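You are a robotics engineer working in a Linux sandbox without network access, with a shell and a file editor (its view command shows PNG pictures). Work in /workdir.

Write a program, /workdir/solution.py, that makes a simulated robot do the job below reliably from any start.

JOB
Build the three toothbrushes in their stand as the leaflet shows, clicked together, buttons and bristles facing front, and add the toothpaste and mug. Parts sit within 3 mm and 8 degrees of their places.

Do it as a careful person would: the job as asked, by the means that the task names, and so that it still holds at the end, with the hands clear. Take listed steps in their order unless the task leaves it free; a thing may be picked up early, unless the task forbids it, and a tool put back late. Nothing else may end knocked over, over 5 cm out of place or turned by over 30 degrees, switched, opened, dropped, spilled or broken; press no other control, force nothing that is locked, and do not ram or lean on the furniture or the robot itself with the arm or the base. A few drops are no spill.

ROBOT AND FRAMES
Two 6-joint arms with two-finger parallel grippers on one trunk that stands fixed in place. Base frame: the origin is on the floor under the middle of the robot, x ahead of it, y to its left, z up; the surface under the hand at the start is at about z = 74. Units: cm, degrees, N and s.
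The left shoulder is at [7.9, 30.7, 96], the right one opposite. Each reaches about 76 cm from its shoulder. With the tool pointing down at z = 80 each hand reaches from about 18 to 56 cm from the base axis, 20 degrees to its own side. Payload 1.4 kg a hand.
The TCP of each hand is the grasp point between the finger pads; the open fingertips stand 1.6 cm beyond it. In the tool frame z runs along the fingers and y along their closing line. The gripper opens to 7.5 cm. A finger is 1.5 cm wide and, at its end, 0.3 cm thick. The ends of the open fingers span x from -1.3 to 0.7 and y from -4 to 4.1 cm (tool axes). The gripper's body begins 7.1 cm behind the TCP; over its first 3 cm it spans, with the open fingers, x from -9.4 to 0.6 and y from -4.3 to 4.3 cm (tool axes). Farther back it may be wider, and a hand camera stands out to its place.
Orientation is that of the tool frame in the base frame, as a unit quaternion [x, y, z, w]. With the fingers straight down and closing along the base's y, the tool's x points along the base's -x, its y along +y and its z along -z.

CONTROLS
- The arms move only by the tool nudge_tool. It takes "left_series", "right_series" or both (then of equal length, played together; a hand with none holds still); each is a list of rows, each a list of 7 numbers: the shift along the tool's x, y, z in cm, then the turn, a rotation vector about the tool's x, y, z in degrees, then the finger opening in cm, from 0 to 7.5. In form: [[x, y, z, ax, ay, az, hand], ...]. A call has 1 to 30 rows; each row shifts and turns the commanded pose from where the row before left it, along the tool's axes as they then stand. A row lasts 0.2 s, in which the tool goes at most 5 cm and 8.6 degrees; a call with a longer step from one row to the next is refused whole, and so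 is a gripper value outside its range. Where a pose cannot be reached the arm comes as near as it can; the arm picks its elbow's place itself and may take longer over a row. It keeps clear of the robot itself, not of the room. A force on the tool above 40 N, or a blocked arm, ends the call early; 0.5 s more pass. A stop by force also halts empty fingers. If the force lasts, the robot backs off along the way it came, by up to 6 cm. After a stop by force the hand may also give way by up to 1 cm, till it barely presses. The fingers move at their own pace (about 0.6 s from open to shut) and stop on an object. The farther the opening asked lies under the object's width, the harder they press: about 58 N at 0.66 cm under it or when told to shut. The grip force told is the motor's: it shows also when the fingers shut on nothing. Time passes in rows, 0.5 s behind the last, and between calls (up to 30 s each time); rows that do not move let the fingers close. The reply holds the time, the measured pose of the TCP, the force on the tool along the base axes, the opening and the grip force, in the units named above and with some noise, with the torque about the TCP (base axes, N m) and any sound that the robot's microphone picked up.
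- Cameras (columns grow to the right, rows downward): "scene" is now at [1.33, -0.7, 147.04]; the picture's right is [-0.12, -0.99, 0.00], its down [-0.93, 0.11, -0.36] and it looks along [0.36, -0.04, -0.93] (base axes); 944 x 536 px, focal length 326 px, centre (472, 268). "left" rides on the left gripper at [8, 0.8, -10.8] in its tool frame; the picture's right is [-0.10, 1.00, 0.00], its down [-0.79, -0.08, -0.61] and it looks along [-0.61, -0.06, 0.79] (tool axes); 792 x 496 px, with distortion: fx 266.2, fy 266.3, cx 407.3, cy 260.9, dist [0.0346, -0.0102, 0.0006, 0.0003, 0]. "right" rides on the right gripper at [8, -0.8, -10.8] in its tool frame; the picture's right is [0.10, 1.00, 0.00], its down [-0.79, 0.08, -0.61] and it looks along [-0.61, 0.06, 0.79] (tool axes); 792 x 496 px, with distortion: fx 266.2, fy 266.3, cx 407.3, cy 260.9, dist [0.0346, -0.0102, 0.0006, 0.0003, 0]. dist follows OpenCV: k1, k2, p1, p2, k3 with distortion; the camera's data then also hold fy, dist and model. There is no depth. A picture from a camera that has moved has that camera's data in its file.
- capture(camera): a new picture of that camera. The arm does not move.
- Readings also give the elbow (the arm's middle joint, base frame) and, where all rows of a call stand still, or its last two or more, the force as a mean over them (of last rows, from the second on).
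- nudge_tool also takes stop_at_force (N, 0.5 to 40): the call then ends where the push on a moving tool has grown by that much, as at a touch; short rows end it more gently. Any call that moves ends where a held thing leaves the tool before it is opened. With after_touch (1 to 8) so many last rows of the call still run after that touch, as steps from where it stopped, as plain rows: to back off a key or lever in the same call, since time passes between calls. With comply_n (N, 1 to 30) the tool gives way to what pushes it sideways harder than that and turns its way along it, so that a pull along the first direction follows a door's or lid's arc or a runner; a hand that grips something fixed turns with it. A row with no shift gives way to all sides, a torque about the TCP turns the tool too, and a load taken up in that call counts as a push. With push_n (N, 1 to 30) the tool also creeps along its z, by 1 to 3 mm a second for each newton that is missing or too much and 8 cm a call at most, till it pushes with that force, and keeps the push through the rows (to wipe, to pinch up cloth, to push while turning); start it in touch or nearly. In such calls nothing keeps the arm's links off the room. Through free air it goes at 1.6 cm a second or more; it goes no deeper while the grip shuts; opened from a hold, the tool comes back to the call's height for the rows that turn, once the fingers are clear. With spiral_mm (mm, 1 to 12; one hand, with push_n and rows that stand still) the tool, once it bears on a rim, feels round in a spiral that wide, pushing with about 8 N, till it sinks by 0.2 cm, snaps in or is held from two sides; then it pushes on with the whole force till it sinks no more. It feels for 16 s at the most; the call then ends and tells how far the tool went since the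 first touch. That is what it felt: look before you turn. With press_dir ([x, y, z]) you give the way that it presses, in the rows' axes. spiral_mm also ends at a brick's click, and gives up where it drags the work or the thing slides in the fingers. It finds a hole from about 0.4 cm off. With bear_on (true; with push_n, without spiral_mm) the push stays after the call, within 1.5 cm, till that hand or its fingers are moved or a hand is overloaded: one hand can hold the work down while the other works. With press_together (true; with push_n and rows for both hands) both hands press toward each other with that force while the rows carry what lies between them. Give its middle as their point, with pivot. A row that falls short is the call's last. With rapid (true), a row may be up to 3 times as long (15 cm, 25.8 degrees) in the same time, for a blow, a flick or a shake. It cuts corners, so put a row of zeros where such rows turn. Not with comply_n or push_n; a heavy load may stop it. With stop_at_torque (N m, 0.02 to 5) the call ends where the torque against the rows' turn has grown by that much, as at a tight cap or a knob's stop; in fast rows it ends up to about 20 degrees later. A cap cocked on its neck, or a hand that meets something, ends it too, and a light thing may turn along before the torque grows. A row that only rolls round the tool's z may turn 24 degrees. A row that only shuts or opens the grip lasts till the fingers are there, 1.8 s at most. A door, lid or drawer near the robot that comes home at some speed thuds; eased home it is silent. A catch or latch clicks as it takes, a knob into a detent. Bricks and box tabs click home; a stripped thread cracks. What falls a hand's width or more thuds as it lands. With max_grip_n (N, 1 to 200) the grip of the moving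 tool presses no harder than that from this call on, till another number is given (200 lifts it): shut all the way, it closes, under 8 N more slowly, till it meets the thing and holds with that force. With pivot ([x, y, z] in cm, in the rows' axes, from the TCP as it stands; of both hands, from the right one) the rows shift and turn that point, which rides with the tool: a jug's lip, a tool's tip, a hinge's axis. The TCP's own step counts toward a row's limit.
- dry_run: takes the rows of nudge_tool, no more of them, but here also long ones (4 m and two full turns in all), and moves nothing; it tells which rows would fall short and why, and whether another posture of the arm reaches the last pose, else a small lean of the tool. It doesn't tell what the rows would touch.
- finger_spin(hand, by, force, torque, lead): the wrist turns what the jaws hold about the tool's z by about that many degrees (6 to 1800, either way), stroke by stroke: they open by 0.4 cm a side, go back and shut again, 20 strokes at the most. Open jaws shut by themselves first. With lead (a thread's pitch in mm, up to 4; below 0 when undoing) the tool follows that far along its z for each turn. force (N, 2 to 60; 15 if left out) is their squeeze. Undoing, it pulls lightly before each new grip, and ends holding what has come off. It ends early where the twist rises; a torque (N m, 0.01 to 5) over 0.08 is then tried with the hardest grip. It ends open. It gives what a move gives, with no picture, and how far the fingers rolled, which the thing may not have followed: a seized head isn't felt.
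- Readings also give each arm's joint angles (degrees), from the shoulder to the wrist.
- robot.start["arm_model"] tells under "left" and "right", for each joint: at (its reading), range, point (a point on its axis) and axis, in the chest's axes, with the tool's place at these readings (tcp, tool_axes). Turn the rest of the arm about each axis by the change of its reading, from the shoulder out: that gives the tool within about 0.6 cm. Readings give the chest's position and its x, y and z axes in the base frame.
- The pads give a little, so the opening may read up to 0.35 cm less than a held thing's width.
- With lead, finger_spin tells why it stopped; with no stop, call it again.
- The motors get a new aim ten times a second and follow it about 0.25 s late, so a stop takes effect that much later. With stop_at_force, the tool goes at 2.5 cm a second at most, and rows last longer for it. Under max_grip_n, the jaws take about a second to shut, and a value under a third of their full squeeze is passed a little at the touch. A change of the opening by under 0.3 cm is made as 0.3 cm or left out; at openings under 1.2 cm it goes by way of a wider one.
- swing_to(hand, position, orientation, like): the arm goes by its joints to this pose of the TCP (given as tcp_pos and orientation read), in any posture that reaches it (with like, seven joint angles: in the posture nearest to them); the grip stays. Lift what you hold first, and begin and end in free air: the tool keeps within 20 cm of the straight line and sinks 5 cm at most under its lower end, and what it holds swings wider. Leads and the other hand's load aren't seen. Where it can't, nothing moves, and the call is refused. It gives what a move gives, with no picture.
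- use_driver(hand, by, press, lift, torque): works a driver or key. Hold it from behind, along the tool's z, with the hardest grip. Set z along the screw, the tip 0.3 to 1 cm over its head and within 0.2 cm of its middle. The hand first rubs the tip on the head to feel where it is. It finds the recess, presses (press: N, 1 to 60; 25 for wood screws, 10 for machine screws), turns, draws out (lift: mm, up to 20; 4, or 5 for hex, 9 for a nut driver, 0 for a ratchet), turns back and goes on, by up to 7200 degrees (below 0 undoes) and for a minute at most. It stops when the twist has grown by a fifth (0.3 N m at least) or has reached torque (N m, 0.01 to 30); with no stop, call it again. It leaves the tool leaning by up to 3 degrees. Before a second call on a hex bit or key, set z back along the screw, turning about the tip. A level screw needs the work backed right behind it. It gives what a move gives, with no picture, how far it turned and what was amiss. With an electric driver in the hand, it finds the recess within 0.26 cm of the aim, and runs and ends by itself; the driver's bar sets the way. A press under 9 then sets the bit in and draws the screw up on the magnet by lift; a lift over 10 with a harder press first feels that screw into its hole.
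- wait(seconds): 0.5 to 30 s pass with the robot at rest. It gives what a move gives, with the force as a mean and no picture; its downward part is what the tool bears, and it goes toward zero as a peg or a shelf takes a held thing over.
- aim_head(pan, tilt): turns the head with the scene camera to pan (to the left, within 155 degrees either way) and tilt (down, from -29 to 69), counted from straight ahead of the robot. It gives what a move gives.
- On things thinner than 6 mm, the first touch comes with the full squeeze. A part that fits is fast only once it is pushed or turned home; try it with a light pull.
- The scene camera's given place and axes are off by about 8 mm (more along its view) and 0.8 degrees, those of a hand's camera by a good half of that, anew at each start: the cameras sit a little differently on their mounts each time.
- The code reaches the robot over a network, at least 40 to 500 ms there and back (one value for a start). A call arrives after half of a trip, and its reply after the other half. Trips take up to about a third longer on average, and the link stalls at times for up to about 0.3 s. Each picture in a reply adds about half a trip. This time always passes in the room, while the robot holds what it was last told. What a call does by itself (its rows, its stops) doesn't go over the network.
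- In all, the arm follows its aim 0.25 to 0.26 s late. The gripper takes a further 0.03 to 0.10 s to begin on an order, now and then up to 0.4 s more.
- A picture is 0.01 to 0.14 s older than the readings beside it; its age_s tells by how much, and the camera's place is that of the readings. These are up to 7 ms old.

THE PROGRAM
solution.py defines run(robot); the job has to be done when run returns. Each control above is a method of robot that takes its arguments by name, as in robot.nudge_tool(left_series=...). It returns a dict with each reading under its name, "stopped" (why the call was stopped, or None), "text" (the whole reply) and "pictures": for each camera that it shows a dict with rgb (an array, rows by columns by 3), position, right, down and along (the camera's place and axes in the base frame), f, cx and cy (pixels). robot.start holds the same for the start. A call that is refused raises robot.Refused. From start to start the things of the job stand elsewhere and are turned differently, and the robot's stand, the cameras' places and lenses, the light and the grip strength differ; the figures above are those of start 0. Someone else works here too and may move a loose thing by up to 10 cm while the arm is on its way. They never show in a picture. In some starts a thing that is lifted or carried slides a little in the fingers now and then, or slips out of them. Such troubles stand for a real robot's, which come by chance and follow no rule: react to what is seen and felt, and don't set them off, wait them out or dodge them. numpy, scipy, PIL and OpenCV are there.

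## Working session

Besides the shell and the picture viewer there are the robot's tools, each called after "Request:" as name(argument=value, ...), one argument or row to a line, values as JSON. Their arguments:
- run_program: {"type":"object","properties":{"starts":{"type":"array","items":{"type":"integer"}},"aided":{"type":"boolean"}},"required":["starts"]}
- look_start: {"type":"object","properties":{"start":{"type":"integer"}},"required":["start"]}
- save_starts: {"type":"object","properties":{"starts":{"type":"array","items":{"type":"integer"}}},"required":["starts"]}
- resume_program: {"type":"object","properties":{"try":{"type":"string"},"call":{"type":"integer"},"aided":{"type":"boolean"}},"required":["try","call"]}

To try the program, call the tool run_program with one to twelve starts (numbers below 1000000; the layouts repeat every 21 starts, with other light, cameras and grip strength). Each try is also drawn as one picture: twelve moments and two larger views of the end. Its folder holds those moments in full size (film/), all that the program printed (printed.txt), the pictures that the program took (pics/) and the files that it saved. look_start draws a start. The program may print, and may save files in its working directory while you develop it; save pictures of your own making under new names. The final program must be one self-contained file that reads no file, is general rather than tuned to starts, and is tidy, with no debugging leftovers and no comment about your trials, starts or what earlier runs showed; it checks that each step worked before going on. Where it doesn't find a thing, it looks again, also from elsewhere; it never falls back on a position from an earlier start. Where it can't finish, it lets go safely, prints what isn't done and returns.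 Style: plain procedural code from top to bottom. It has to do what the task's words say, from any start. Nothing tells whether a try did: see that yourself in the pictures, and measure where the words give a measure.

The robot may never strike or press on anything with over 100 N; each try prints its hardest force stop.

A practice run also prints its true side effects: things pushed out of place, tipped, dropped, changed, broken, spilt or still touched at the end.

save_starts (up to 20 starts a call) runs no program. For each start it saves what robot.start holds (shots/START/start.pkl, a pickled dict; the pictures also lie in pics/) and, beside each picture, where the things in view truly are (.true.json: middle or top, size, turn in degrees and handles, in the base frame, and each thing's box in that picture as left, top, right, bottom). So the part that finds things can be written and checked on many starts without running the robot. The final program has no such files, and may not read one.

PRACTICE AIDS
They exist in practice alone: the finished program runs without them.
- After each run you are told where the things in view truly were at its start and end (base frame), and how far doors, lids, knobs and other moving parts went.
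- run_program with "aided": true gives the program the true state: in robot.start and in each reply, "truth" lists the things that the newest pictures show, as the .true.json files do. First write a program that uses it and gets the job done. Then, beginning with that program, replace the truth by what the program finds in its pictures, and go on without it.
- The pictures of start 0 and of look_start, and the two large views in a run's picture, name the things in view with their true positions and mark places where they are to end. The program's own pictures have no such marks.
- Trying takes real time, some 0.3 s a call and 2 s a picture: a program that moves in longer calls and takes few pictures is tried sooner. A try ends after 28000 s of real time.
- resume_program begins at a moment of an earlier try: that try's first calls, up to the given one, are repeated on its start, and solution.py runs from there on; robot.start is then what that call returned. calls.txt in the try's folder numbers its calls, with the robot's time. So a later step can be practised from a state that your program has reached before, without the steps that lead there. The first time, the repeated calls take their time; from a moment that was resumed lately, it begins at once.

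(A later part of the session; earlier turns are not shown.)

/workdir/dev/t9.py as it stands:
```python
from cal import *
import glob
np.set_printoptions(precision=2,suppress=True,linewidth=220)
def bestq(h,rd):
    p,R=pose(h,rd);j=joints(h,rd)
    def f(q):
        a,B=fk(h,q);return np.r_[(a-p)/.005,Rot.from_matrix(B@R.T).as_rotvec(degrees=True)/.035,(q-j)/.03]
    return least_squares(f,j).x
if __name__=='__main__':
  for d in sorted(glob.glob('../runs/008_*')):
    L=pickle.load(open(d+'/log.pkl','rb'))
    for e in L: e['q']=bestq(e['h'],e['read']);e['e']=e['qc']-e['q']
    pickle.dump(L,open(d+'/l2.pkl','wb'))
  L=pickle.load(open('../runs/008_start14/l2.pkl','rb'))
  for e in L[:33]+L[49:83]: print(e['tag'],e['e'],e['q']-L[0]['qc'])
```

View /workdir/dev/a.png

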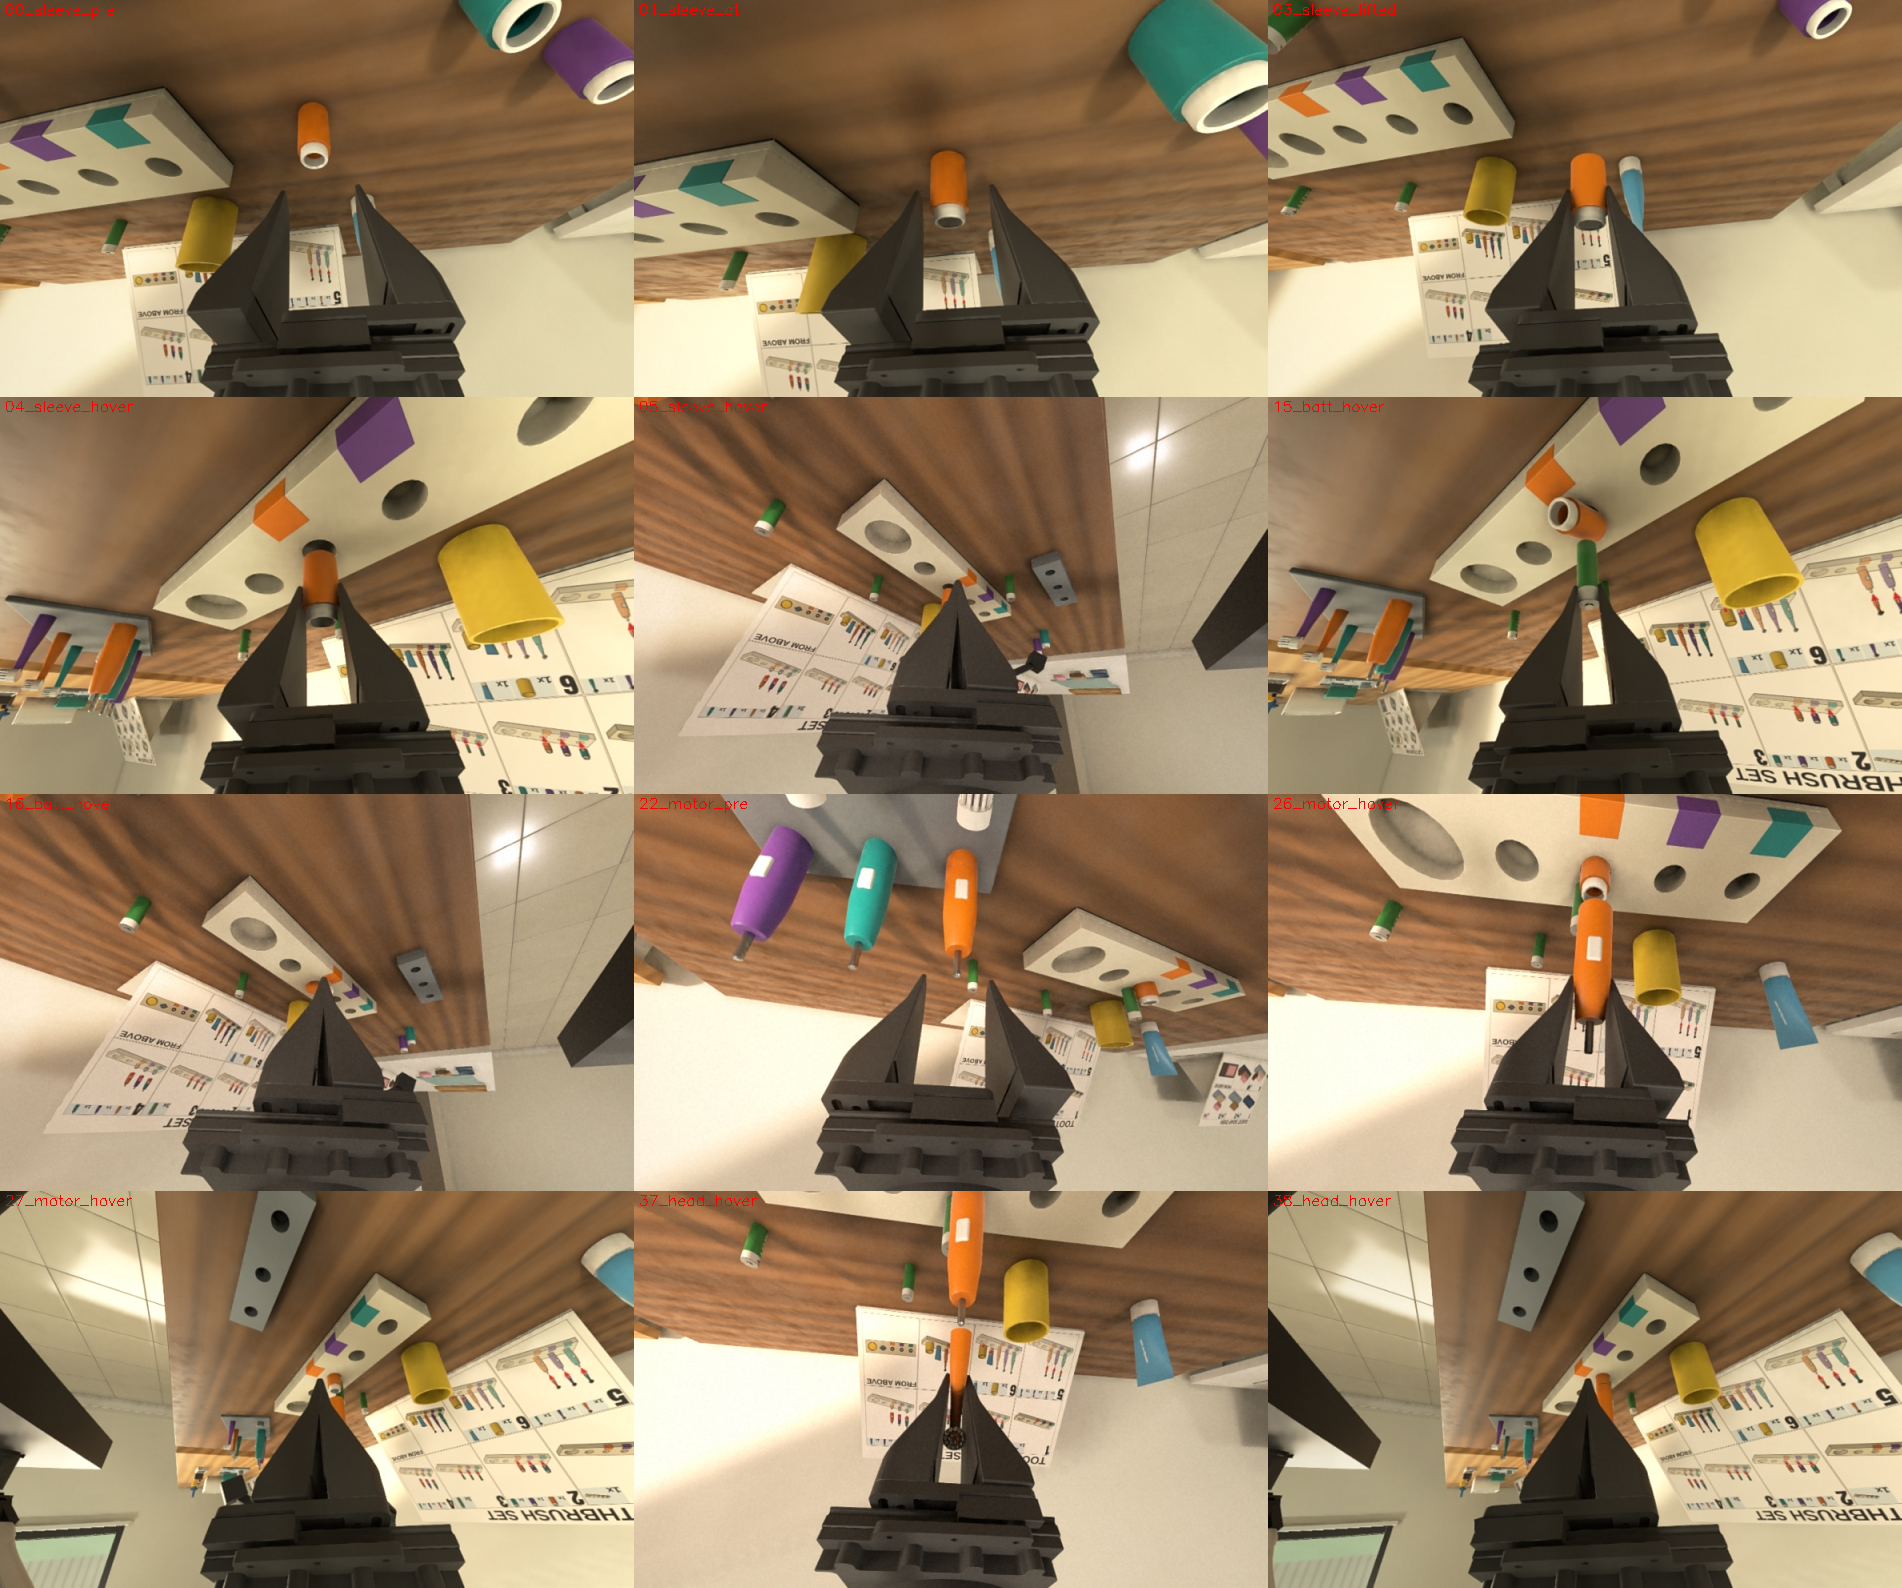

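```bash
cd /workdir; cat runs/007_start10/solution.py; cat runs/007_start10/printed.txt | cut -c1-260
```

```text
import sys
sys.path.insert(0,'/workdir/dev')
from ex import *
def run(robot):
    e=Ex(robot,pickle.load(open('/workdir/dev/x10.pkl','rb')))
    U=np.array([0,0,1.]);H=np.array([51.4,0.9,74.8])
    try:
        e.to('right',[36,-22,96],50,10,0);e.to('right',[38,-14,90],50,25,0)
        for name,h,P,gz,gw,y0,y1,pit,z0,z1,F in (('sleeve','left',[51,26.5,74],3.8,4.5,-5,-33,25,2.0,0,15),('batt','left',[42.8,6.9,74],4.6,3.5,-30,-33,25,4.8,2.0,10),('motor','right',[47.1,-29.7,74.8],6.8,4.2,18,0,30,5.4,4,30),('head','right',[42.3,-38.1,74.8],3.8,3.5,18,0,40,14.4,12.6,20)):
            P=np.array(P);o='left' if h=='right' else 'right'
            if name=='motor': e.to('left',[36,22,96],-50,10,0);e.to('left',[40,16,90],-55,25,0);e.to('right',[38,-25,96],18,25,0)
            e.to(h,P+U*(gz+12),y0,pit,gw);e.to(h,P+U*(gz+5),y0,pit,it=2);e.cap(h,name+' pre',P)
            e.line(h,-3*U);e.to(h,P+U*gz,y0,pit,it=3);e.cap(h,name+' at',P)
            e.grip(h,0);e.cap(h,name+' gripped',P)
            e.line(h,3*U,0.5,'lift');e.line(h,9*U);e.cap(h,name+' lifted',P)
            e.to(h,H+U*(z0+gz+6),y1,pit);e.to(h,H+U*(z0+gz+0.8),y1,pit,it=4);e.cap(h,name+' hover',H);e.cap(o,name+' hover')
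            e.line(h,-(0.8+z0-z1+.3)*U,0.2,'down',stop_at_force=5);e.cap(h,name+' touch',H);e.cap(o,name+' touch')
            e.push(h,F,'spiral',spiral_mm=5);e.cap(h,name+' spiral',H);e.cap(o,name+' spiral')
            e.grip(h,gw);e.line(h,10*U);e.cap(o,name+' done',H)
    finally: e.save()
      0 sleeve pre battery sleeve [51.0, 26.5, 76.4] -73.0 0 [74.0, 78.8]
      1 sleeve at battery sleeve [51.0, 26.5, 76.4] -73.0 0 [74.0, 78.8]
14.6 grip left [50.78 26.44 77.5 ] F [-0.3, -0.7, 0.1] g 2.26 54.1 None []
      2 sleeve gripped battery sleeve [51.0, 26.8, 76.4] -75.0 0 [74.0, 78.8]
16.4 lift left [50.73 26.36 80.04] F [0.5, -0.1, -0.5] g 2.26 54.0 None []
      3 sleeve lifted battery sleeve [51.1, 26.3, 87.9] -75.0 0 [85.5, 90.4]
      4 sleeve hover toothbrush stand [51.0, 0.0, 75.4] -90.0 0 [74.0, 76.8]
      4 sleeve hover battery sleeve [51.3, 0.9, 80.0] -103.0 1 [77.6, 82.4]
28.4 down left [51.79  0.82 80.47] F [-3.7, 1.3, -0.9] g 2.26 54.0 stopped in row 14 (left hand): the force on the tool changed by as much as was asked; the commanded pose now lies on the row's line, as far along as the tool got ["stopped in row 14 (left hand)
      6 sleeve touch toothbrush stand [51.0, 0.0, 75.4] -90.0 0 [74.0, 76.8]
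      6 sleeve touch battery sleeve [51.8, 0.7, 79.2] -102.0 1 [76.8, 81.6]
46.2 spiral left [51.61  0.85 80.16] F [-3.9, 3.3, 8.5] g 2.26 54.4 None ['the left tool went since the first touch: [-0.06, 0.13, -0.09]']
      8 sleeve spiral toothbrush stand [51.0, 0.0, 75.4] -90.0 0 [74.0, 76.8]
      8 sleeve spiral battery sleeve [52.0, 0.8, 79.2] -102.0 7 [76.6, 81.7]
48.1 grip left [50.75  1.15 78.18] F [0.4, -0.4, 4.3] g 4.46 0.0 None []
      10 sleeve done toothbrush stand [51.0, 0.0, 75.4] -90.0 0 [74.0, 76.8]
      10 sleeve done battery sleeve [50.5, 1.0, 77.9] -86.0 62 [75.6, 80.3]
      11 batt pre toothbrush battery [42.8, 6.9, 76.5] 102.0 0 [74.0, 79.0]
      12 batt at toothbrush battery [42.8, 6.9, 76.5] 102.0 0 [74.0, 79.0]
60.7 grip left [42.85  6.9  78.5 ] F [-0.5, 0.1, 0.6] g 1.24 53.7 None []
      13 batt gripped toothbrush battery [42.8, 7.0, 76.5] 102.0 0 [74.0, 79.0]
62.5 lift left [42.66  6.86 80.87] F [-0.4, -0.1, -0.9] g 1.24 54.3 None []
      14 batt lifted toothbrush battery [42.6, 6.3, 87.6] 102.0 1 [85.1, 90.1]
      15 batt hover toothbrush stand [51.0, 0.0, 75.4] -90.0 0 [74.0, 76.8]
      15 batt hover toothbrush battery [51.1, 1.1, 82.4] 99.0 1 [79.9, 85.0]
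      15 batt hover battery sleeve [50.5, 1.0, 77.9] -86.0 62 [75.6, 80.3]
75.0 down left [52.49  0.21 82.86] F [1.3, -0.9, 2.1] g 1.24 54.4 None []
      17 batt touch toothbrush stand [51.0, 0.0, 75.4] -90.0 0 [74.0, 76.8]
      17 batt touch toothbrush battery [52.5, 0.3, 80.6] 98.0 3 [78.1, 83.2]
      17 batt touch battery sleeve [50.5, 1.0, 78.0] -82.0 47 [75.4, 80.7]
93.4 spiral left [52.83  0.39 81.37] F [-2.7, 0.8, 10.9] g 1.24 54.3 None ['the left tool went since the first touch: [0.12, 0.09, -0.04]']
      19 batt spiral toothbrush stand [51.0, 0.0, 75.4] -90.0 0 [74.0, 76.8]
      19 batt spiral toothbrush battery [52.8, 0.1, 79.3] 95.0 5 [76.8, 81.9]
      19 batt spiral battery sleeve [51.3, 1.0, 77.3] -75.0 3 [74.8, 79.8]
95.3 grip left [51.73  1.63 78.21] F [-0.1, -0.6, 2.5] g 3.53 0.0 None []
      21 batt done toothbrush stand [51.0, 0.0, 75.4] -90.0 0 [74.0, 76.8]
      21 batt done toothbrush battery [53.0, -0.1, 79.3] 94.0 0 [76.8, 81.8]
      21 batt done battery sleeve [51.3, 0.9, 77.2] -85.0 0 [74.8, 79.6]
      22 motor pre motor unit [47.1, -29.7, 80.0] -72.0 0 [74.8, 85.2]
      23 motor at motor unit [47.1, -29.7, 80.0] -72.0 0 [74.8, 85.2]
112.8 grip right [ 47.06 -29.73  81.41] F [0.1, 0.0, 0.9] g 2.29 54.0 None []
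      24 motor gripped motor unit [47.1, -29.6, 80.0] -72.0 0 [74.8, 85.2]
114.6 lift right [ 46.63 -29.57  83.86] F [-0.6, -1.0, -1.5] g 2.29 54.4 None []
      25 motor lifted motor unit [46.6, -29.3, 91.3] -72.0 1 [86.1, 96.5]
      26 motor hover toothbrush stand [51.0, 0.0, 75.4] -90.0 0 [74.0, 76.8]
      26 motor hover toothbrush battery [53.0, -0.1, 79.3] 94.0 0 [76.8, 81.8]
      26 motor hover battery sleeve [51.3, 0.9, 77.2] -85.0 0 [74.8, 79.6]
      26 motor hover motor unit [51.3, 1.1, 86.5] -90.0 0 [81.3, 91.7]
126.5 down right [51.6   1.04 86.34] F [-1.6, -2.2, -1.4] g 2.26 54.4 stopped in row 12 (right hand): the force on the tool changed by as much as was asked; the commanded pose now lies on the row's line, as far along as the tool got ["stopped in row 12 (right 
      28 motor touch toothbrush stand [51.0, 0.0, 75.4] -90.0 0 [74.0, 76.8]
      28 motor touch toothbrush battery [53.0, -0.1, 79.3] 94.0 0 [76.8, 81.8]
      28 motor touch battery sleeve [51.4, 0.9, 77.2] -85.0 0 [74.8, 79.6]
      28 motor touch motor unit [51.5, 1.1, 84.8] -90.0 0 [79.6, 90.0]
144.2 spiral right [51.89  0.69 86.24] F [1.5, 1.9, 8.1] g 2.26 54.5 None ['the right tool went since the first touch: [0.17, -0.27, 0.02]']
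      30 motor spiral toothbrush stand [51.0, 0.0, 75.4] -90.0 0 [74.0, 76.8]
      30 motor spiral toothbrush battery [53.1, -0.2, 79.3] 94.0 3 [76.8, 81.9]
      30 motor spiral battery sleeve [51.5, 0.9, 77.2] -86.0 2 [74.7, 79.6]
      30 motor spiral motor unit [51.8, 0.9, 84.8] -89.0 4 [79.5, 90.1]
146.2 grip right [50.99 -0.07 84.45] F [-0.8, -0.4, 0.1] g 4.19 0.3 None []
      32 motor done toothbrush stand [51.0, 0.0, 75.4] -90.0 0 [74.0, 76.8]
      32 motor done toothbrush battery [53.1, -0.2, 79.3] 95.0 0 [76.8, 81.8]
      32 motor done battery sleeve [51.3, 0.9, 77.2] -80.0 0 [74.8, 79.6]
      32 motor done motor unit [51.4, 1.0, 84.1] -75.0 0 [78.9, 89.3]
      33 head pre brush head [42.2, -38.1, 78.5] -72.0 0 [74.8, 82.3]
      34 head at brush head [42.2, -38.1, 78.5] -72.0 0 [74.8, 82.3]
160.5 grip right [ 42.38 -38.13  78.6 ] F [0.3, -0.4, -0.7] g 0.99 54.0 None []
      35 head gripped brush head [42.3, -38.1, 78.6] -72.0 1 [74.8, 82.3]
162.3 lift right [ 42.07 -38.05  81.25] F [0.7, 0.0, -1.7] g 0.99 54.2 None []
      36 head lifted brush head [41.8, -37.6, 90.0] -72.0 1 [86.3, 93.8]
      37 head hover toothbrush stand [51.0, 0.0, 75.4] -90.0 0 [74.0, 76.8]
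      37 head hover toothbrush battery [53.1, -0.2, 79.3] 95.0 0 [76.8, 81.8]
      37 head hover battery sleeve [51.3, 0.9, 77.2] -80.0 0 [74.8, 79.6]
      37 head hover motor unit [51.4, 1.0, 84.1] -75.0 0 [78.9, 89.3]
      37 head hover brush head [51.0, 1.0, 93.8] -90.0 1 [90.1, 97.6]
175.5 down right [52.34  1.59 92.92] F [0.6, 0.8, -1.0] g 0.99 53.5 stopped in row 14 (right hand): the force on the tool changed by as much as was asked; the commanded pose now lies on the row's line, as far along as the tool got ["stopped in row 14 (right ha
      39 head touch toothbrush stand [51.0, 0.0, 75.4] -90.0 0 [74.0, 76.8]
      39 head touch toothbrush battery [53.1, -0.2, 79.3] 95.0 0 [76.8, 81.8]
      39 head touch battery sleeve [51.6, 1.0, 77.3] -75.0 8 [74.7, 79.9]
      39 head touch motor unit [52.0, 1.5, 84.3] -74.0 4 [79.0, 89.6]
      39 head touch brush head [51.9, 1.6, 92.6] -90.0 3 [88.8, 96.4]
193.8 spiral right [53.25  1.87 92.48] F [-0.7, 1.8, 10.8] g 0.99 54.4 None ['the right tool went since the first touch: [0.54, 0.11, -0.02]']
      41 head spiral toothbrush stand [51.0, 0.0, 75.4] -90.0 0 [74.0, 76.8]
      41 head spiral toothbrush battery [53.1, -0.2, 79.3] 96.0 0 [76.8, 81.8]
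      41 head spiral battery sleeve [51.6, 1.0, 77.3] -74.0 9 [74.7, 79.9]
      41 head spiral motor unit [52.4, 1.7, 84.1] -78.0 8 [78.7, 89.5]
      41 head spiral brush head [52.6, 2.0, 92.4] -90.0 5 [88.6, 96.2]
195.8 grip right [52.37  1.33 88.88] F [0.6, -0.5, 0.6] g 3.5 0.1 None []
      43 head done toothbrush stand [51.0, 0.0, 75.4] -90.0 0 [74.0, 76.8]
      43 head done toothbrush battery [53.1, -0.2, 79.3] 95.0 0 [76.8, 81.8]
      43 head done battery sleeve [51.4, 0.8, 77.2] -75.0 0 [74.8, 79.6]
      43 head done motor unit [51.4, 0.8, 84.1] -68.0 0 [78.9, 89.3]
      43 head done brush head [51.3, 0.7, 92.5] -78.0 3 [88.7, 96.3]
```

```bash
cd /workdir; cat runs/009_start14/solution.py; cat dev/t10.py; ls runs/009_start14; head -c 1500 runs/009_start14/calls.txt
```

```text
import sys,pickle
sys.path.insert(0,'/workdir/dev')
from k import *
def run(robot):
  try: run2(robot)
  except Exception as e: print('ERR',e)
def run2(robot):
    S=robot.start;log=[];cmd={h:(pose(h,S)[0],DOWN.copy()) for h in BASE};last=[S]
    rng=np.random.default_rng(1)
    def send(h,qs,tag,**kw):
        P=[cmd[h]]+[fk(h,q) for q in qs];rows=rows_between(P,0)
        for i in range(0,len(rows),30): r=robot.nudge_tool(**{h+'_series':rows[i:i+30]},**kw)
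        cmd[h]=P[-1];last[0]=r
        extra=[l for l in r['text'].split('\n') if not l.startswith(('t:','left_','right_','chest','head','left joints','right joints'))]
        if extra: print(tag,extra)
        log.append(dict(h=h,tag=tag,qc=qs[-1],n=len(qs),read={k:v for k,v in r.items() if k not in('pictures','truth')}))
        return r
    def go(h,q,tag='go'):
        q0=ik(h,*cmd[h],0);n=len(jpath(h,q0,q))-1
        return send(h,[q0+(q-q0)*(i+1)/n for i in range(n)],tag)
    try:
      for h,sg in(('right',-1),):
        for p,yaw,pit in(([45,sg*35,95],0,15),([58,sg*45,92],sg*10,45)):
            q=ik(h,p,ori(yaw,pit));go(h,q)
            qq=q.copy();V=np.array([1,1,-1,1,1,1.])
            for k in range(3):
                for s in(1,-1):
                    for i in range((16,8,6)[k]): qq=qq+s*V*(0.03,0.12,0.4)[k];send(h,[qq],f'step{k}')
            for amp,n in((1.0,8),(1.0,16),(0.6,8)):
                for s in(V,-V,V,-V):
                    send(h,[q+s*1.0,q+s*2.0],'off')
                    send(h,[q+s*amp*(-1)**(i+1)*(1-i/n) for i in range(n)]+[q],f'dither{amp}_{n}')
            for st in(0.07,0.5):
                for s in(V,-V,V,-V):
                    send(h,[q+s*1.0,q+s*2.0],'off');m=int(2/st)
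                    send(h,[q+s*2*(1-(i+1)/m) for i in range(m)],f'ramp{st}');send(h,[q]*3,'rest')
        go(h,ik(h,[35,sg*40,98],ori(0,10)))
      T=[]
      for h,p,yaw,pit in(('right',[42,-42,0],-20,10),('right',[60,-42,0],-15,45),('right',[45,-42,0],15,30)):
        go(h,ik(h,[p[0],p[1],98],ori(yaw,pit+10)));go(h,ik(h,[p[0],p[1],80],ori(yaw,pit)))
        for z in np.arange(79,68,-0.5):
            r=send(h,[ik(h,[p[0],p[1],z],ori(yaw,pit))]*4,'press')
            if r['stopped'] or np.linalg.norm(r[h+'_wrist_force'])>28: break
        for z in np.arange(z,80,1): send(h,[ik(h,[p[0],p[1],z],ori(yaw,pit))]*4,'unpress')
        go(h,ik(h,[p[0],p[1],98],ori(yaw,pit+10)))
    finally: pickle.dump(log,open('log.pkl','wb'))
from t9 import *
W=1500;canvas=[]
for d in sorted(glob.glob('../runs/009_*')):
    L=pickle.load(open(d+'/log.pkl','rb'))
    for e in L: e['q']=bestq(e['h'],e['read']);e['e']=e['qc']-e['q']
    pickle.dump(L,open(d+'/l2.pkl','wb'))
    F=[e for e in L if 'press' not in e['tag']]
    im=np.full((6*110,W,3),255,np.uint8)
    col={'ste':(0,0,0),'off':(180,180,180),'dit':(0,0,255),'ram':(255,0,0),'res':(0,160,0),'go':(0,200,200)}
    for j in range(6):
        m=np.median([e['e'][j] for e in F]);cv2.line(im,(0,55+110*j),(W,55+110*j),(200,200,200));cv2.putText(im,f'{m:.2f}',(0,15+110*j),0,.4,0)
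        for i,e in enumerate(F): cv2.circle(im,(10+int(i*(W-20)/len(F)),int(55+110*j-(e['e'][j]-m)*70)),2,col[e['tag'][:3]],-1)
    canvas.append(im)
    P=[e for e in L if 'press' in e['tag']]
    def jac(h,q):
        p,R=fk(h,q);J=[]
        for k in np.eye(6):
            a,B=fk(h,q+1e-3*k);J.append(np.r_[(a-p)/100,Rot.from_matrix(B@R.T).as_rotvec()]/np.radians(1e-3))
        return np.array(J)
    T=np.array([jac(e['h'],e['q'])@np.r_[e['read']['right_wrist_force'],e['read']['right_torque']] for e in P]);E=np.radians([e['e'] for e in P])
    print([np.polyfit(E[:,j],-T[:,j],1).round(2) for j in range(6)])
    if '14' in d:
      for e,t in zip(P[::2],T[::2]): print(e['tag'],fk('right',e['qc'])[0],e['read']['right_tcp_pos'],e['read']['right_wrist_force'],e['e'],t)
cv2.imwrite('a.png',np.vstack(canvas))
calls.txt
film
film.png
l2.pkl
log.pkl
pics
printed.txt
solution.py
1 1.8 s nudge_tool
2 2.7 s nudge_tool
3 3.5 s nudge_tool
4 4.3 s nudge_tool
5 5.1 s nudge_tool
6 5.9 s nudge_tool
7 6.7 s nudge_tool
8 7.5 s nudge_tool
9 8.3 s nudge_tool
10 9.1 s nudge_tool
11 9.9 s nudge_tool
12 10.7 s nudge_tool
13 11.5 s nudge_tool
14 12.2 s nudge_tool
15 13.1 s nudge_tool
16 13.9 s nudge_tool
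17 14.7 s nudge_tool
18 15.5 s nudge_tool
19 16.3 s nudge_tool
20 17.1 s nudge_tool
21 17.9 s nudge_tool
22 18.7 s nudge_tool
23 19.5 s nudge_tool
24 20.3 s nudge_tool
25 21.1 s nudge_tool
26 21.9 s nudge_tool
27 22.7 s nudge_tool
28 23.5 s nudge_tool
29 24.3 s nudge_tool
30 25.1 s nudge_tool
31 25.9 s nudge_tool
32 26.7 s nudge_tool
33 27.5 s nudge_tool
34 28.3 s nudge_tool
35 29.1 s nudge_tool
36 29.9 s nudge_tool
37 30.7 s nudge_tool
38 31.5 s nudge_tool
39 32.3 s nudge_tool
40 33.1 s nudge_tool
41 33.9 s nudge_tool
42 34.7 s nudge_tool
43 35.5 s nudge_tool
44 36.3 s nudge_tool
45 37.1 s nudge_tool
46 38.0 s nudge_tool
47 38.8 s nudge_tool
48 39.6 s nudge_tool
49 40.4 s nudge_tool
50 41.2 s nudge_tool
51 42.0 s nudge_tool
52 42.8 s nudge_tool
53 43.5 s nudge_tool
54 44.4 s nudge_tool
55 45.1 s nudge_tool
56 46.0 s nudge_tool
57 46.8 s nudge_tool
58 47.6 s nudge_tool
59 48.4 s nudge_tool
60 49.2 s nudge_tool
61 50.0 s nudge_tool
62 51.0 s nudge_tool
63 53.5 s nudge_tool
64 54.5 s nudge_tool
65 56.9 s nudge_tool
66 57.9 s nudge_tool
67 60.3 s nudge_tool
68 61.3 s nudge_tool
69 63.8 s nudge_tool
70 64.8 s nudge_tool
71 68.9 s nudge_tool
72 69.9 s nudge_tool
73 73.9 
```

```bash
cd /workdir/dev; cat t9.py; python3 t10.py | head -30; python3 - <<'E'
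import pickle,numpy as np
np.set_printoptions(precision=2,suppress=True,linewidth=220)
L=pickle.load(open('/workdir/runs/009_start14/l2.pkl','rb'))
print(L[3]['read']['text'])
for a,b in zip(L[:62],L[1:62]): print(b['tag'],b['qc']-a['qc'],'->',b['q']-a['q'],' e',b['e'])
E
```

```text
from cal import *
import glob
np.set_printoptions(precision=2,suppress=True,linewidth=220)
def bestq(h,rd):
    p,R=pose(h,rd);j=joints(h,rd)
    def f(q):
        a,B=fk(h,q);return np.r_[(a-p)/.005,Rot.from_matrix(B@R.T).as_rotvec(degrees=True)/.035,(q-j)/.03]
    return least_squares(f,j).x
if __name__=='__main__':
  for d in sorted(glob.glob('../runs/008_*')):
    L=pickle.load(open(d+'/log.pkl','rb'))
    for e in L: e['q']=bestq(e['h'],e['read']);e['e']=e['qc']-e['q']
    pickle.dump(L,open(d+'/l2.pkl','wb'))
  L=pickle.load(open('../runs/008_start14/l2.pkl','rb'))
  for e in L[:33]+L[49:83]: print(e['tag'],e['e'],e['q']-L[0]['qc'])
[array([65.57, -0.12]), array([76.28, -0.23]), array([53.89,  1.95]), array([10.  , -0.04]), array([ 4.67, -0.07]), array([8.29, 0.1 ])]
press [ 42. -42.  79.] [41.42, -42.06, 78.71] [0.4, 0.5, 0.3] [-0.05  0.09 -0.97  0.23  0.81 -0.49] [ 0.2  -0.12 -0.12 -0.02  0.09 -0.05]
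press [ 42. -42.  78.] [41.35, -42.03, 77.76] [-0.1, 0.4, -1.2] [-0.04  0.23 -1.1   0.18  0.79 -0.48] [0.17 0.49 0.35 0.07 0.07 0.02]
press [ 42. -42.  77.] [41.28, -42.04, 76.8] [0.2, 0.8, 0.4] [-0.02  0.36 -1.25  0.2   0.84 -0.5 ] [ 0.28 -0.1  -0.03  0.04  0.14 -0.07]
press [ 42. -42.  76.] [41.19, -42.02, 75.81] [0.6, 0.9, 0.0] [-0.01  0.47 -1.46  0.28  0.83 -0.56] [ 0.33 -0.05 -0.11 -0.06  0.18 -0.11]
press [ 42. -42.  75.] [41.19, -42.03, 75.67] [-1.4, 0.7, 5.8] [ 0.    1.68 -1.17 -1.23  0.84 -0.56] [ 0.08 -1.7  -0.42  0.43  0.03 -0.01]
press [ 42. -42.  74.] [41.19, -42.06, 75.56] [-2.8, 1.4, 12.5] [ 0.03  2.98 -0.95 -2.74  0.85 -0.58] [ 0.19 -3.73 -1.02  0.85  0.03  0.02]
press [ 42. -42.  73.] [41.19, -42.07, 75.47] [-4.2, 2.4, 17.1] [ 0.07  4.12 -0.39 -4.75  0.81 -0.59] [ 0.35 -4.93 -1.1   1.38  0.12 -0.01]
press [ 42. -42.  72.] [41.18, -42.07, 75.35] [-3.0, 1.0, 21.9] [ 0.07  5.32 -0.03 -6.57  0.82 -0.6 ] [-0.05 -6.84 -2.5   1.15 -0.04 -0.02]
press [ 42. -42.  71.] [41.21, -42.08, 75.3] [-4.7, 2.3, 29.0] [ 0.07  6.74  0.13 -8.23  0.82 -0.55] [ 0.23 -8.91 -2.95  1.71 -0.   -0.  ]
unpress [ 42. -42.  72.] [41.21, -42.1, 75.39] [-3.4, 1.2, 23.1] [ 0.13  5.29  0.15 -6.76  0.73 -0.58] [ 0.06 -7.18 -2.55  1.26 -0.05  0.07]
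unpress [ 42. -42.  74.] [41.19, -42.09, 75.54] [0.0, 1.5, 13.3] [ 0.11  2.46 -0.06 -3.76  0.78 -0.57] [ 0.53 -4.43 -2.1   0.37  0.19 -0.05]
unpress [ 42. -42.  76.] [41.23, -42.08, 75.73] [2.5, -0.8, 2.6] [ 0.09 -0.13 -0.59 -0.58  0.77 -0.56] [ 0.04 -1.39 -1.49 -0.57 -0.01  0.02]
unpress [ 42. -42.  78.] [40.96, -41.98, 77.15] [1.3, -0.5, -1.4] [ 0.08 -0.16 -2.16  1.3   0.75 -0.59] [ 0.01  0.22 -0.29 -0.35 -0.01  0.03]
press [ 60. -42.  79.] [59.23, -42.03, 78.59] [0.1, 0.8, 0.8] [-0.03  0.55 -1.81  0.62  0.54 -0.84] [ 0.47 -0.4  -0.24 -0.09  0.14 -0.  ]
press [ 60. -42.  78.] [59.14, -42.02, 77.51] [0.2, -0.2, 0.5] [-0.02  0.55 -2.04  0.78  0.55 -0.85] [-0.1  -0.28 -0.23 -0.09 -0.04 -0.01]
press [ 60. -42.  77.] [59.12, -41.97, 76.48] [-0.1, 0.5, 1.0] [-0.07  0.51 -2.07  0.83  0.57 -0.83] [ 0.27 -0.49 -0.25 -0.1   0.09 -0.01]
press [ 60. -42.  76.] [59.11, -42.03, 76.38] [-4.6, 0.7, 7.6] [ 0.01  1.82 -2.19 -0.23  0.5  -0.83] [-0.17 -2.98 -0.66 -0.   -0.08  0.02]
press [ 60. -42.  75.] [59.12, -42.02, 76.29] [-8.0, 1.9, 10.7] [-0.    3.15 -2.23 -1.49  0.5  -0.83] [ 0.08 -3.89 -0.33  0.31 -0.05  0.06]
press [ 60. -42.  74.] [59.11, -42.05, 76.17] [-12.1, 2.7, 15.8] [ 0.03  4.49 -2.34 -2.75  0.5  -0.84] [-0.03 -5.69 -0.39  0.5  -0.12  0.03]
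press [ 60. -42.  73.] [59.1, -42.09, 76.08] [-19.1, 3.5, 22.6] [ 0.09  5.9  -2.53 -3.98  0.44 -0.86] [-0.4  -7.75  0.11  1.08 -0.22  0.09]
unpress [ 60. -42.  74.] [59.11, -42.07, 76.18] [-12.3, 2.3, 15.0] [ 0.06  4.45 -2.09 -3.15  0.44 -0.86] [-0.24 -5.28 -0.12  0.61 -0.14  0.04]
unpress [ 60. -42.  76.] [59.13, -42.08, 76.39] [-5.1, 1.2, 6.7] [ 0.07  1.75 -1.87 -0.65  0.44 -0.86] [-0.01 -2.41 -0.16  0.24 -0.06 -0.01]
unpress [ 60. -42.  78.] [59.06, -42.05, 76.87] [1.3, 0.7, -0.5] [ 0.05 -0.29 -2.05  1.38  0.44 -0.86] [ 0.54  0.03 -0.26 -0.17  0.16 -0.03]
press [ 45. -42.  79.] [44.13, -42.02, 78.8] [0.1, -0.4, -0.1] [ 0.36  0.71 -1.49 -0.02  0.16 -0.5 ] [-0.17  0.01 -0.05 -0.03 -0.06 -0.02]
press [ 45. -42.  78.] [44.14, -42.04, 77.83] [0.3, -0.5, -0.5] [ 0.18  0.72 -1.41 -0.14  0.61 -0.62] [-0.19  0.1  -0.07 -0.08 -0.1  -0.01]
press [ 45. -42.  77.] [44.21, -42.04, 76.89] [0.1, -0.2, 0.6] [ 0.15  0.68 -1.2  -0.33  0.6  -0.6 ] [-0.06 -0.23 -0.19 -0.05 -0.   -0.  ]
press [ 45. -42.  76.] [44.18, -42.03, 76.08] [-0.9, -0.5, 3.8] [ 0.16  1.01 -1.19 -0.68  0.6  -0.61] [-0.3  -1.33 -0.63 -0.11 -0.03  0.01]
press [ 45. -42.  75.] [44.19, -42.01, 75.95] [-4.0, -0.3, 10.7] [ 0.14  2.49 -1.07 -2.19  0.59 -0.49] [-0.59 -3.23 -0.88  0.25 -0.07 -0.02]
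press [ 45. -42.  74.] [44.16, -42.07, 75.87] [-7.4, -0.9, 17.9] [ 0.29  4.1  -1.06 -3.74  0.44 -0.54] [-1.24 -5.38 -1.33  0.46 -0.16 -0.05]
t: 4.3
left_tcp_pos: [34.27, 19.63, 96.44]
left_orientation: [0.0, 1.0, -0.003, 0.001]
left_wrist_force: [1.2, -0.7, 0.2]
left_torque: [0.03, -0.01, 0.0]
left_grip_width: 7.51
left_grip_force: 0.1
left_joint angles: [17.4, 15.4, 0.0, 90.7, 73.8, 89.6, 17.4]
left_elbow: [14.6, 27.29, 121.52]
right_tcp_pos: [44.8, -35.11, 94.58]
right_orientation: [-0.001, 0.992, -0.007, 0.124]
right_wrist_force: [-0.7, 0.3, -0.1]
right_torque: [-0.01, -0.01, -0.01]
right_grip_width: 0.0
right_grip_force: 40.1
right_joint angles: [-7.1, 22.8, 0.0, 84.1, 58.8, 89.0, -7.1]
right_elbow: [18.11, -31.5, 120.3]
right joints allow a turn about the tool's z of: [130.0, -110.0]
chest position: [-0.01, -0.01, 96.0]
chest axes: [[1.0, 0.0, 0.0], [0.0, 1.0, 0.0], [0.0, 0.0, 1.0]]
head pan, tilt: [8.5, 59.8]
step0 [ 0.03  0.03 -0.03  0.03  0.03  0.03] -> [-0.02  0.03 -0.08  0.02  0.06  0.01]  e [-0.15 -0.14 -0.69  0.27  0.94 -0.02]
step0 [ 0.03  0.03 -0.03  0.03  0.03  0.03] -> [ 0.01  0.01  0.01 -0.01  0.   -0.01]  e [-0.13 -0.12 -0.73  0.31  0.97  0.02]
step0 [ 0.03  0.03 -0.03  0.03  0.03  0.03] -> [ 0.    0.01 -0.01 -0.01  0.   -0.  ]  e [-0.1  -0.1  -0.75  0.35  1.    0.05]
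step0 [ 0.03  0.03 -0.03  0.03  0.03  0.03] -> [ 0.11 -0.06 -0.2   0.11  0.   -0.11]  e [-0.18 -0.   -0.58  0.27  1.02  0.19]
step0 [ 0.03  0.03 -0.03  0.03  0.03  0.03] -> [0. 0. 0. 0. 0. 0.]  e [-0.15  0.03 -0.61  0.3   1.05  0.22]
step0 [ 0.03  0.03 -0.03  0.03  0.03  0.03] -> [-0.13  0.62 -0.83  0.56  0.24  0.26]  e [ 0.   -0.56  0.19 -0.23  0.84 -0.01]
step0 [ 0.03  0.03 -0.03  0.03  0.03  0.03] -> [ 0.17  0.02 -0.01 -0.07 -0.07 -0.02]  e [-0.14 -0.56  0.18 -0.13  0.94  0.04]
step0 [ 0.03  0.03 -0.03  0.03  0.03  0.03] -> [ 0.01 -0.01 -0.    0.01  0.   -0.01]  e [-0.12 -0.52  0.15 -0.11  0.97  0.07]
step0 [ 0.03  0.03 -0.03  0.03  0.03  0.03] -> [-0.    0.01  0.01 -0.01  0.    0.  ]  e [-0.09 -0.5   0.11 -0.07  1.    0.1 ]
step0 [ 0.03  0.03 -0.03  0.03  0.03  0.03] -> [ 0.06  0.01  0.   -0.01 -0.01 -0.02]  e [-0.12 -0.48  0.08 -0.03  1.04  0.16]
step0 [ 0.03  0.03 -0.03  0.03  0.03  0.03] -> [ 0.12 -0.04 -0.04  0.02 -0.   -0.  ]  e [-0.21 -0.41  0.09 -0.03  1.07  0.19]
step0 [ 0.03  0.03 -0.03  0.03  0.03  0.03] -> [ 0.02  0.01  0.01 -0.    0.01 -0.01]  e [-0.2  -0.39  0.05  0.01  1.1   0.23]
step0 [ 0.03  0.03 -0.03  0.03  0.03  0.03] -> [ 0.2  -0.    0.    0.01 -0.02 -0.15]  e [-0.37 -0.35  0.02  0.03  1.15  0.41]
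step0 [ 0.03  0.03 -0.03  0.03  0.03  0.03] -> [-0.07  0.01 -0.01  0.01  0.38  0.44]  e [-0.26 -0.33  0.    0.05  0.8  -0.  ]
step0 [ 0.03  0.03 -0.03  0.03  0.03  0.03] -> [-0.05  0.01  0.03  0.    0.02 -0.03]  e [-0.19 -0.31 -0.06  0.08  0.81  0.06]
step0 [ 0.03  0.03 -0.03  0.03  0.03  0.03] -> [-0.    0.01  0.01 -0.01  0.    0.  ]  e [-0.16 -0.29 -0.09  0.12  0.84  0.09]
step0 [-0.03 -0.03  0.03 -0.03 -0.03 -0.03] -> [-0.   -0.01  0.01  0.01 -0.    0.  ]  e [-0.18 -0.31 -0.07  0.08  0.81  0.06]
step0 [-0.03 -0.03  0.03 -0.03 -0.03 -0.03] -> [0. 0. 0. 0. 0. 0.]  e [-0.21 -0.34 -0.04  0.05  0.78  0.03]
step0 [-0.03 -0.03  0.03 -0.03 -0.03 -0.03] -> [0. 0. 0. 0. 0. 0.]  e [-0.24 -0.37 -0.01  0.02  0.75 -0.  ]
step0 [-0.03 -0.03  0.03 -0.03 -0.03 -0.03] -> [ 0.   -0.03  0.05 -0.03 -0.12 -0.05]  e [-0.28 -0.37 -0.03  0.02  0.84  0.02]
step0 [-0.03 -0.03  0.03 -0.03 -0.03 -0.03] -> [-0.08  0.06 -0.01 -0.05  0.09 -0.02]  e [-0.23 -0.46  0.    0.03  0.72  0.  ]
step0 [-0.03 -0.03  0.03 -0.03 -0.03 -0.03] -> [0. 0. 0. 0. 0. 0.]  e [-0.26 -0.49  0.03  0.    0.69 -0.03]
step0 [-0.03 -0.03  0.03 -0.03 -0.03 -0.03] -> [0. 0. 0. 0. 0. 0.]  e [-0.29 -0.52  0.06 -0.03  0.66 -0.06]
step0 [-0.03 -0.03  0.03 -0.03 -0.03 -0.03] -> [-0.08 -0.03  0.04  0.03  0.02  0.09]  e [-0.24 -0.52  0.06 -0.09  0.61 -0.17]
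step0 [-0.03 -0.03  0.03 -0.03 -0.03 -0.03] -> [ 0.07  0.01 -0.01  0.02 -0.12 -0.35]  e [-0.34 -0.56  0.1  -0.14  0.71  0.15]
step0 [-0.03 -0.03  0.03 -0.03 -0.03 -0.03] -> [-0.12 -0.02  0.03 -0.    0.12  0.05]  e [-0.25 -0.57  0.1  -0.17  0.55  0.07]
step0 [-0.03 -0.03  0.03 -0.03 -0.03 -0.03] -> [ 0.06  0.02 -0.01  0.01 -0.12 -0.02]  e [-0.34 -0.62  0.13 -0.21  0.64  0.06]
step0 [-0.03 -0.03  0.03 -0.03 -0.03 -0.03] -> [-0.04 -0.03  0.05 -0.03  0.01  0.01]  e [-0.33 -0.62  0.12 -0.21  0.6   0.01]
step0 [-0.03 -0.03  0.03 -0.03 -0.03 -0.03] -> [-0.    0.01  0.01 -0.01  0.    0.  ]  e [-0.36 -0.66  0.14 -0.24  0.57 -0.02]
step0 [-0.03 -0.03  0.03 -0.03 -0.03 -0.03] -> [-0.01 -0.02  0.    0.02 -0.    0.01]  e [-0.38 -0.67  0.17 -0.28  0.54 -0.05]
step0 [-0.03 -0.03  0.03 -0.03 -0.03 -0.03] -> [-0.15  0.03 -0.   -0.02  0.05  0.02]  e [-0.26 -0.73  0.2  -0.29  0.46 -0.1 ]
step0 [-0.03 -0.03  0.03 -0.03 -0.03 -0.03] -> [ 0.03  0.02 -0.   -0.02 -0.05 -0.02]  e [-0.32 -0.78  0.23 -0.3   0.48 -0.11]
step1 [ 0.12  0.12 -0.12  0.12  0.12  0.12] -> [-0.05  0.    0.01  0.    0.05  0.02]  e [-0.16 -0.67  0.1  -0.18  0.55 -0.02]
step1 [ 0.12  0.12 -0.12  0.12  0.12  0.12] -> [ 0.25 -0.04 -0.02  0.03  0.05  0.09]  e [-0.29 -0.5  -0.   -0.1   0.62  0.01]
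step1 [ 0.12  0.12 -0.12  0.12  0.12  0.12] -> [ 0.11  0.04 -0.16  0.04 -0.12 -0.1 ]  e [-0.27 -0.42  0.04 -0.02  0.86  0.23]
step1 [ 0.12  0.12 -0.12  0.12  0.12  0.12] -> [ 0.11  0.04 -0.06  0.17  0.    0.06]  e [-0.27 -0.34 -0.02 -0.07  0.97  0.29]
step1 [ 0.12  0.12 -0.12  0.12  0.12  0.12] -> [-0.03  0.06 -0.09 -0.04  0.48  0.15]  e [-0.12 -0.28 -0.05  0.08  0.61  0.27]
step1 [ 0.12  0.12 -0.12  0.12  0.12  0.12] -> [ 0.27  0.3  -0.35  0.33 -0.09  0.1 ]  e [-0.27 -0.46  0.18 -0.13  0.82  0.29]
step1 [ 0.12  0.12 -0.12  0.12  0.12  0.12] -> [-0.02 -0.01 -0.01  0.01  0.04  0.  ]  e [-0.13 -0.33  0.07 -0.02  0.89  0.41]
step1 [ 0.12  0.12 -0.12  0.12  0.12  0.12] -> [ 0.16  0.21 -0.11  0.07  0.28  0.23]  e [-0.17 -0.42  0.06  0.04  0.74  0.3 ]
step1 [-0.12 -0.12  0.12 -0.12 -0.12 -0.12] -> [-0.12  0.05 -0.01 -0.01 -0.05 -0.04]  e [-0.17 -0.59  0.19 -0.07  0.66  0.22]
step1 [-0.12 -0.12  0.12 -0.12 -0.12 -0.12] -> [-0.18  0.   -0.04  0.03  0.02  0.08]  e [-0.12 -0.72  0.35 -0.23  0.52  0.02]
step1 [-0.12 -0.12  0.12 -0.12 -0.12 -0.12] -> [ 0.2  -0.05  0.24 -0.21 -0.51 -0.39]  e [-0.44 -0.79  0.22 -0.13  0.91  0.28]
step1 [-0.12 -0.12  0.12 -0.12 -0.12 -0.12] -> [-0.1   0.02 -0.01  0.02  0.1   0.04]  e [-0.46 -0.93  0.35 -0.28  0.69  0.13]
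step1 [-0.12 -0.12  0.12 -0.12 -0.12 -0.12] -> [-0.18 -0.35  0.58 -0.34  0.12 -0.19]  e [-0.4  -0.7  -0.12 -0.05  0.45  0.2 ]
step1 [-0.12 -0.12  0.12 -0.12 -0.12 -0.12] -> [-0.07  0.    0.02 -0.08 -0.44  0.01]  e [-0.45 -0.82 -0.02 -0.1   0.77  0.07]
step1 [-0.12 -0.12  0.12 -0.12 -0.12 -0.12] -> [-0.11 -0.    0.    0.01  0.11  0.1 ]  e [-0.46 -0.94  0.1  -0.22  0.54 -0.14]
step1 [-0.12 -0.12  0.12 -0.12 -0.12 -0.12] -> [-0.16 -0.02  0.01  0.01 -0.2  -0.13]  e [-0.42 -1.04  0.21 -0.36  0.61 -0.13]
step2 [ 0.4  0.4 -0.4  0.4  0.4  0.4] -> [ 0.27  0.01  0.17 -0.21  0.03  0.09]  e [-0.29 -0.65 -0.36  0.26  0.98  0.18]
step2 [ 0.4  0.4 -0.4  0.4  0.4  0.4] -> [ 0.22  0.11 -0.5   0.41  0.38  0.31]  e [-0.1  -0.36 -0.26  0.25  1.    0.27]
step2 [ 0.4  0.4 -0.4  0.4  0.4  0.4] -> [ 0.29  0.72 -0.99  0.76  0.52  0.59]  e [ 0.01 -0.68  0.33 -0.11  0.87  0.08]
step2 [ 0.4  0.4 -0.4  0.4  0.4  0.4] -> [ 0.53  0.11 -0.11  0.31  0.18  0.12]  e [-0.12 -0.4   0.04 -0.01  1.09  0.36]
step2 [ 0.4  0.4 -0.4  0.4  0.4  0.4] -> [ 0.38  0.37 -0.22  0.23  0.52  0.6 ]  e [-0.09 -0.36 -0.15  0.16  0.98  0.15]
step2 [ 0.4  0.4 -0.4  0.4  0.4  0.4] -> [ 0.21  0.28 -0.39  0.38  0.49  0.37]  e [ 0.1  -0.24 -0.15  0.18  0.89  0.19]
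step2 [-0.4 -0.4  0.4 -0.4 -0.4 -0.4] -> [-0.06  0.12 -0.07  0.02 -0.11 -0.07]  e [-0.24 -0.76  0.32 -0.24  0.59 -0.14]
step2 [-0.4 -0.4  0.4 -0.4 -0.4 -0.4] -> [-0.24 -0.19  0.14 -0.15 -0.33 -0.41]  e [-0.4  -0.98  0.58 -0.49  0.52 -0.13]
step2 [-0.4 -0.4  0.4 -0.4 -0.4 -0.4] -> [-0.3  -0.24  0.72 -0.54 -0.37 -0.32]  e [-0.5  -1.14  0.26 -0.35  0.49 -0.21]
step2 [-0.4 -0.4  0.4 -0.4 -0.4 -0.4] -> [-0.45 -0.45  0.47 -0.49 -0.46 -0.53]  e [-0.45 -1.09  0.18 -0.26  0.56 -0.08]
step2 [-0.4 -0.4  0.4 -0.4 -0.4 -0.4] -> [-0.39 -0.33  0.11 -0.17 -0.26 -0.44]  e [-0.46 -1.16  0.47 -0.49  0.41 -0.04]
step2 [-0.4 -0.4  0.4 -0.4 -0.4 -0.4] -> [-0.49 -0.26  0.04  0.03 -0.31 -0.4 ]  e [-0.37 -1.29  0.83 -0.93  0.32 -0.04]
off [ 2.  2. -2.  2.  2.  2.] -> [ 1.53  0.66 -0.54  0.57  1.52  1.51]  e [ 0.1   0.05 -0.63  0.5   0.8   0.45]
```

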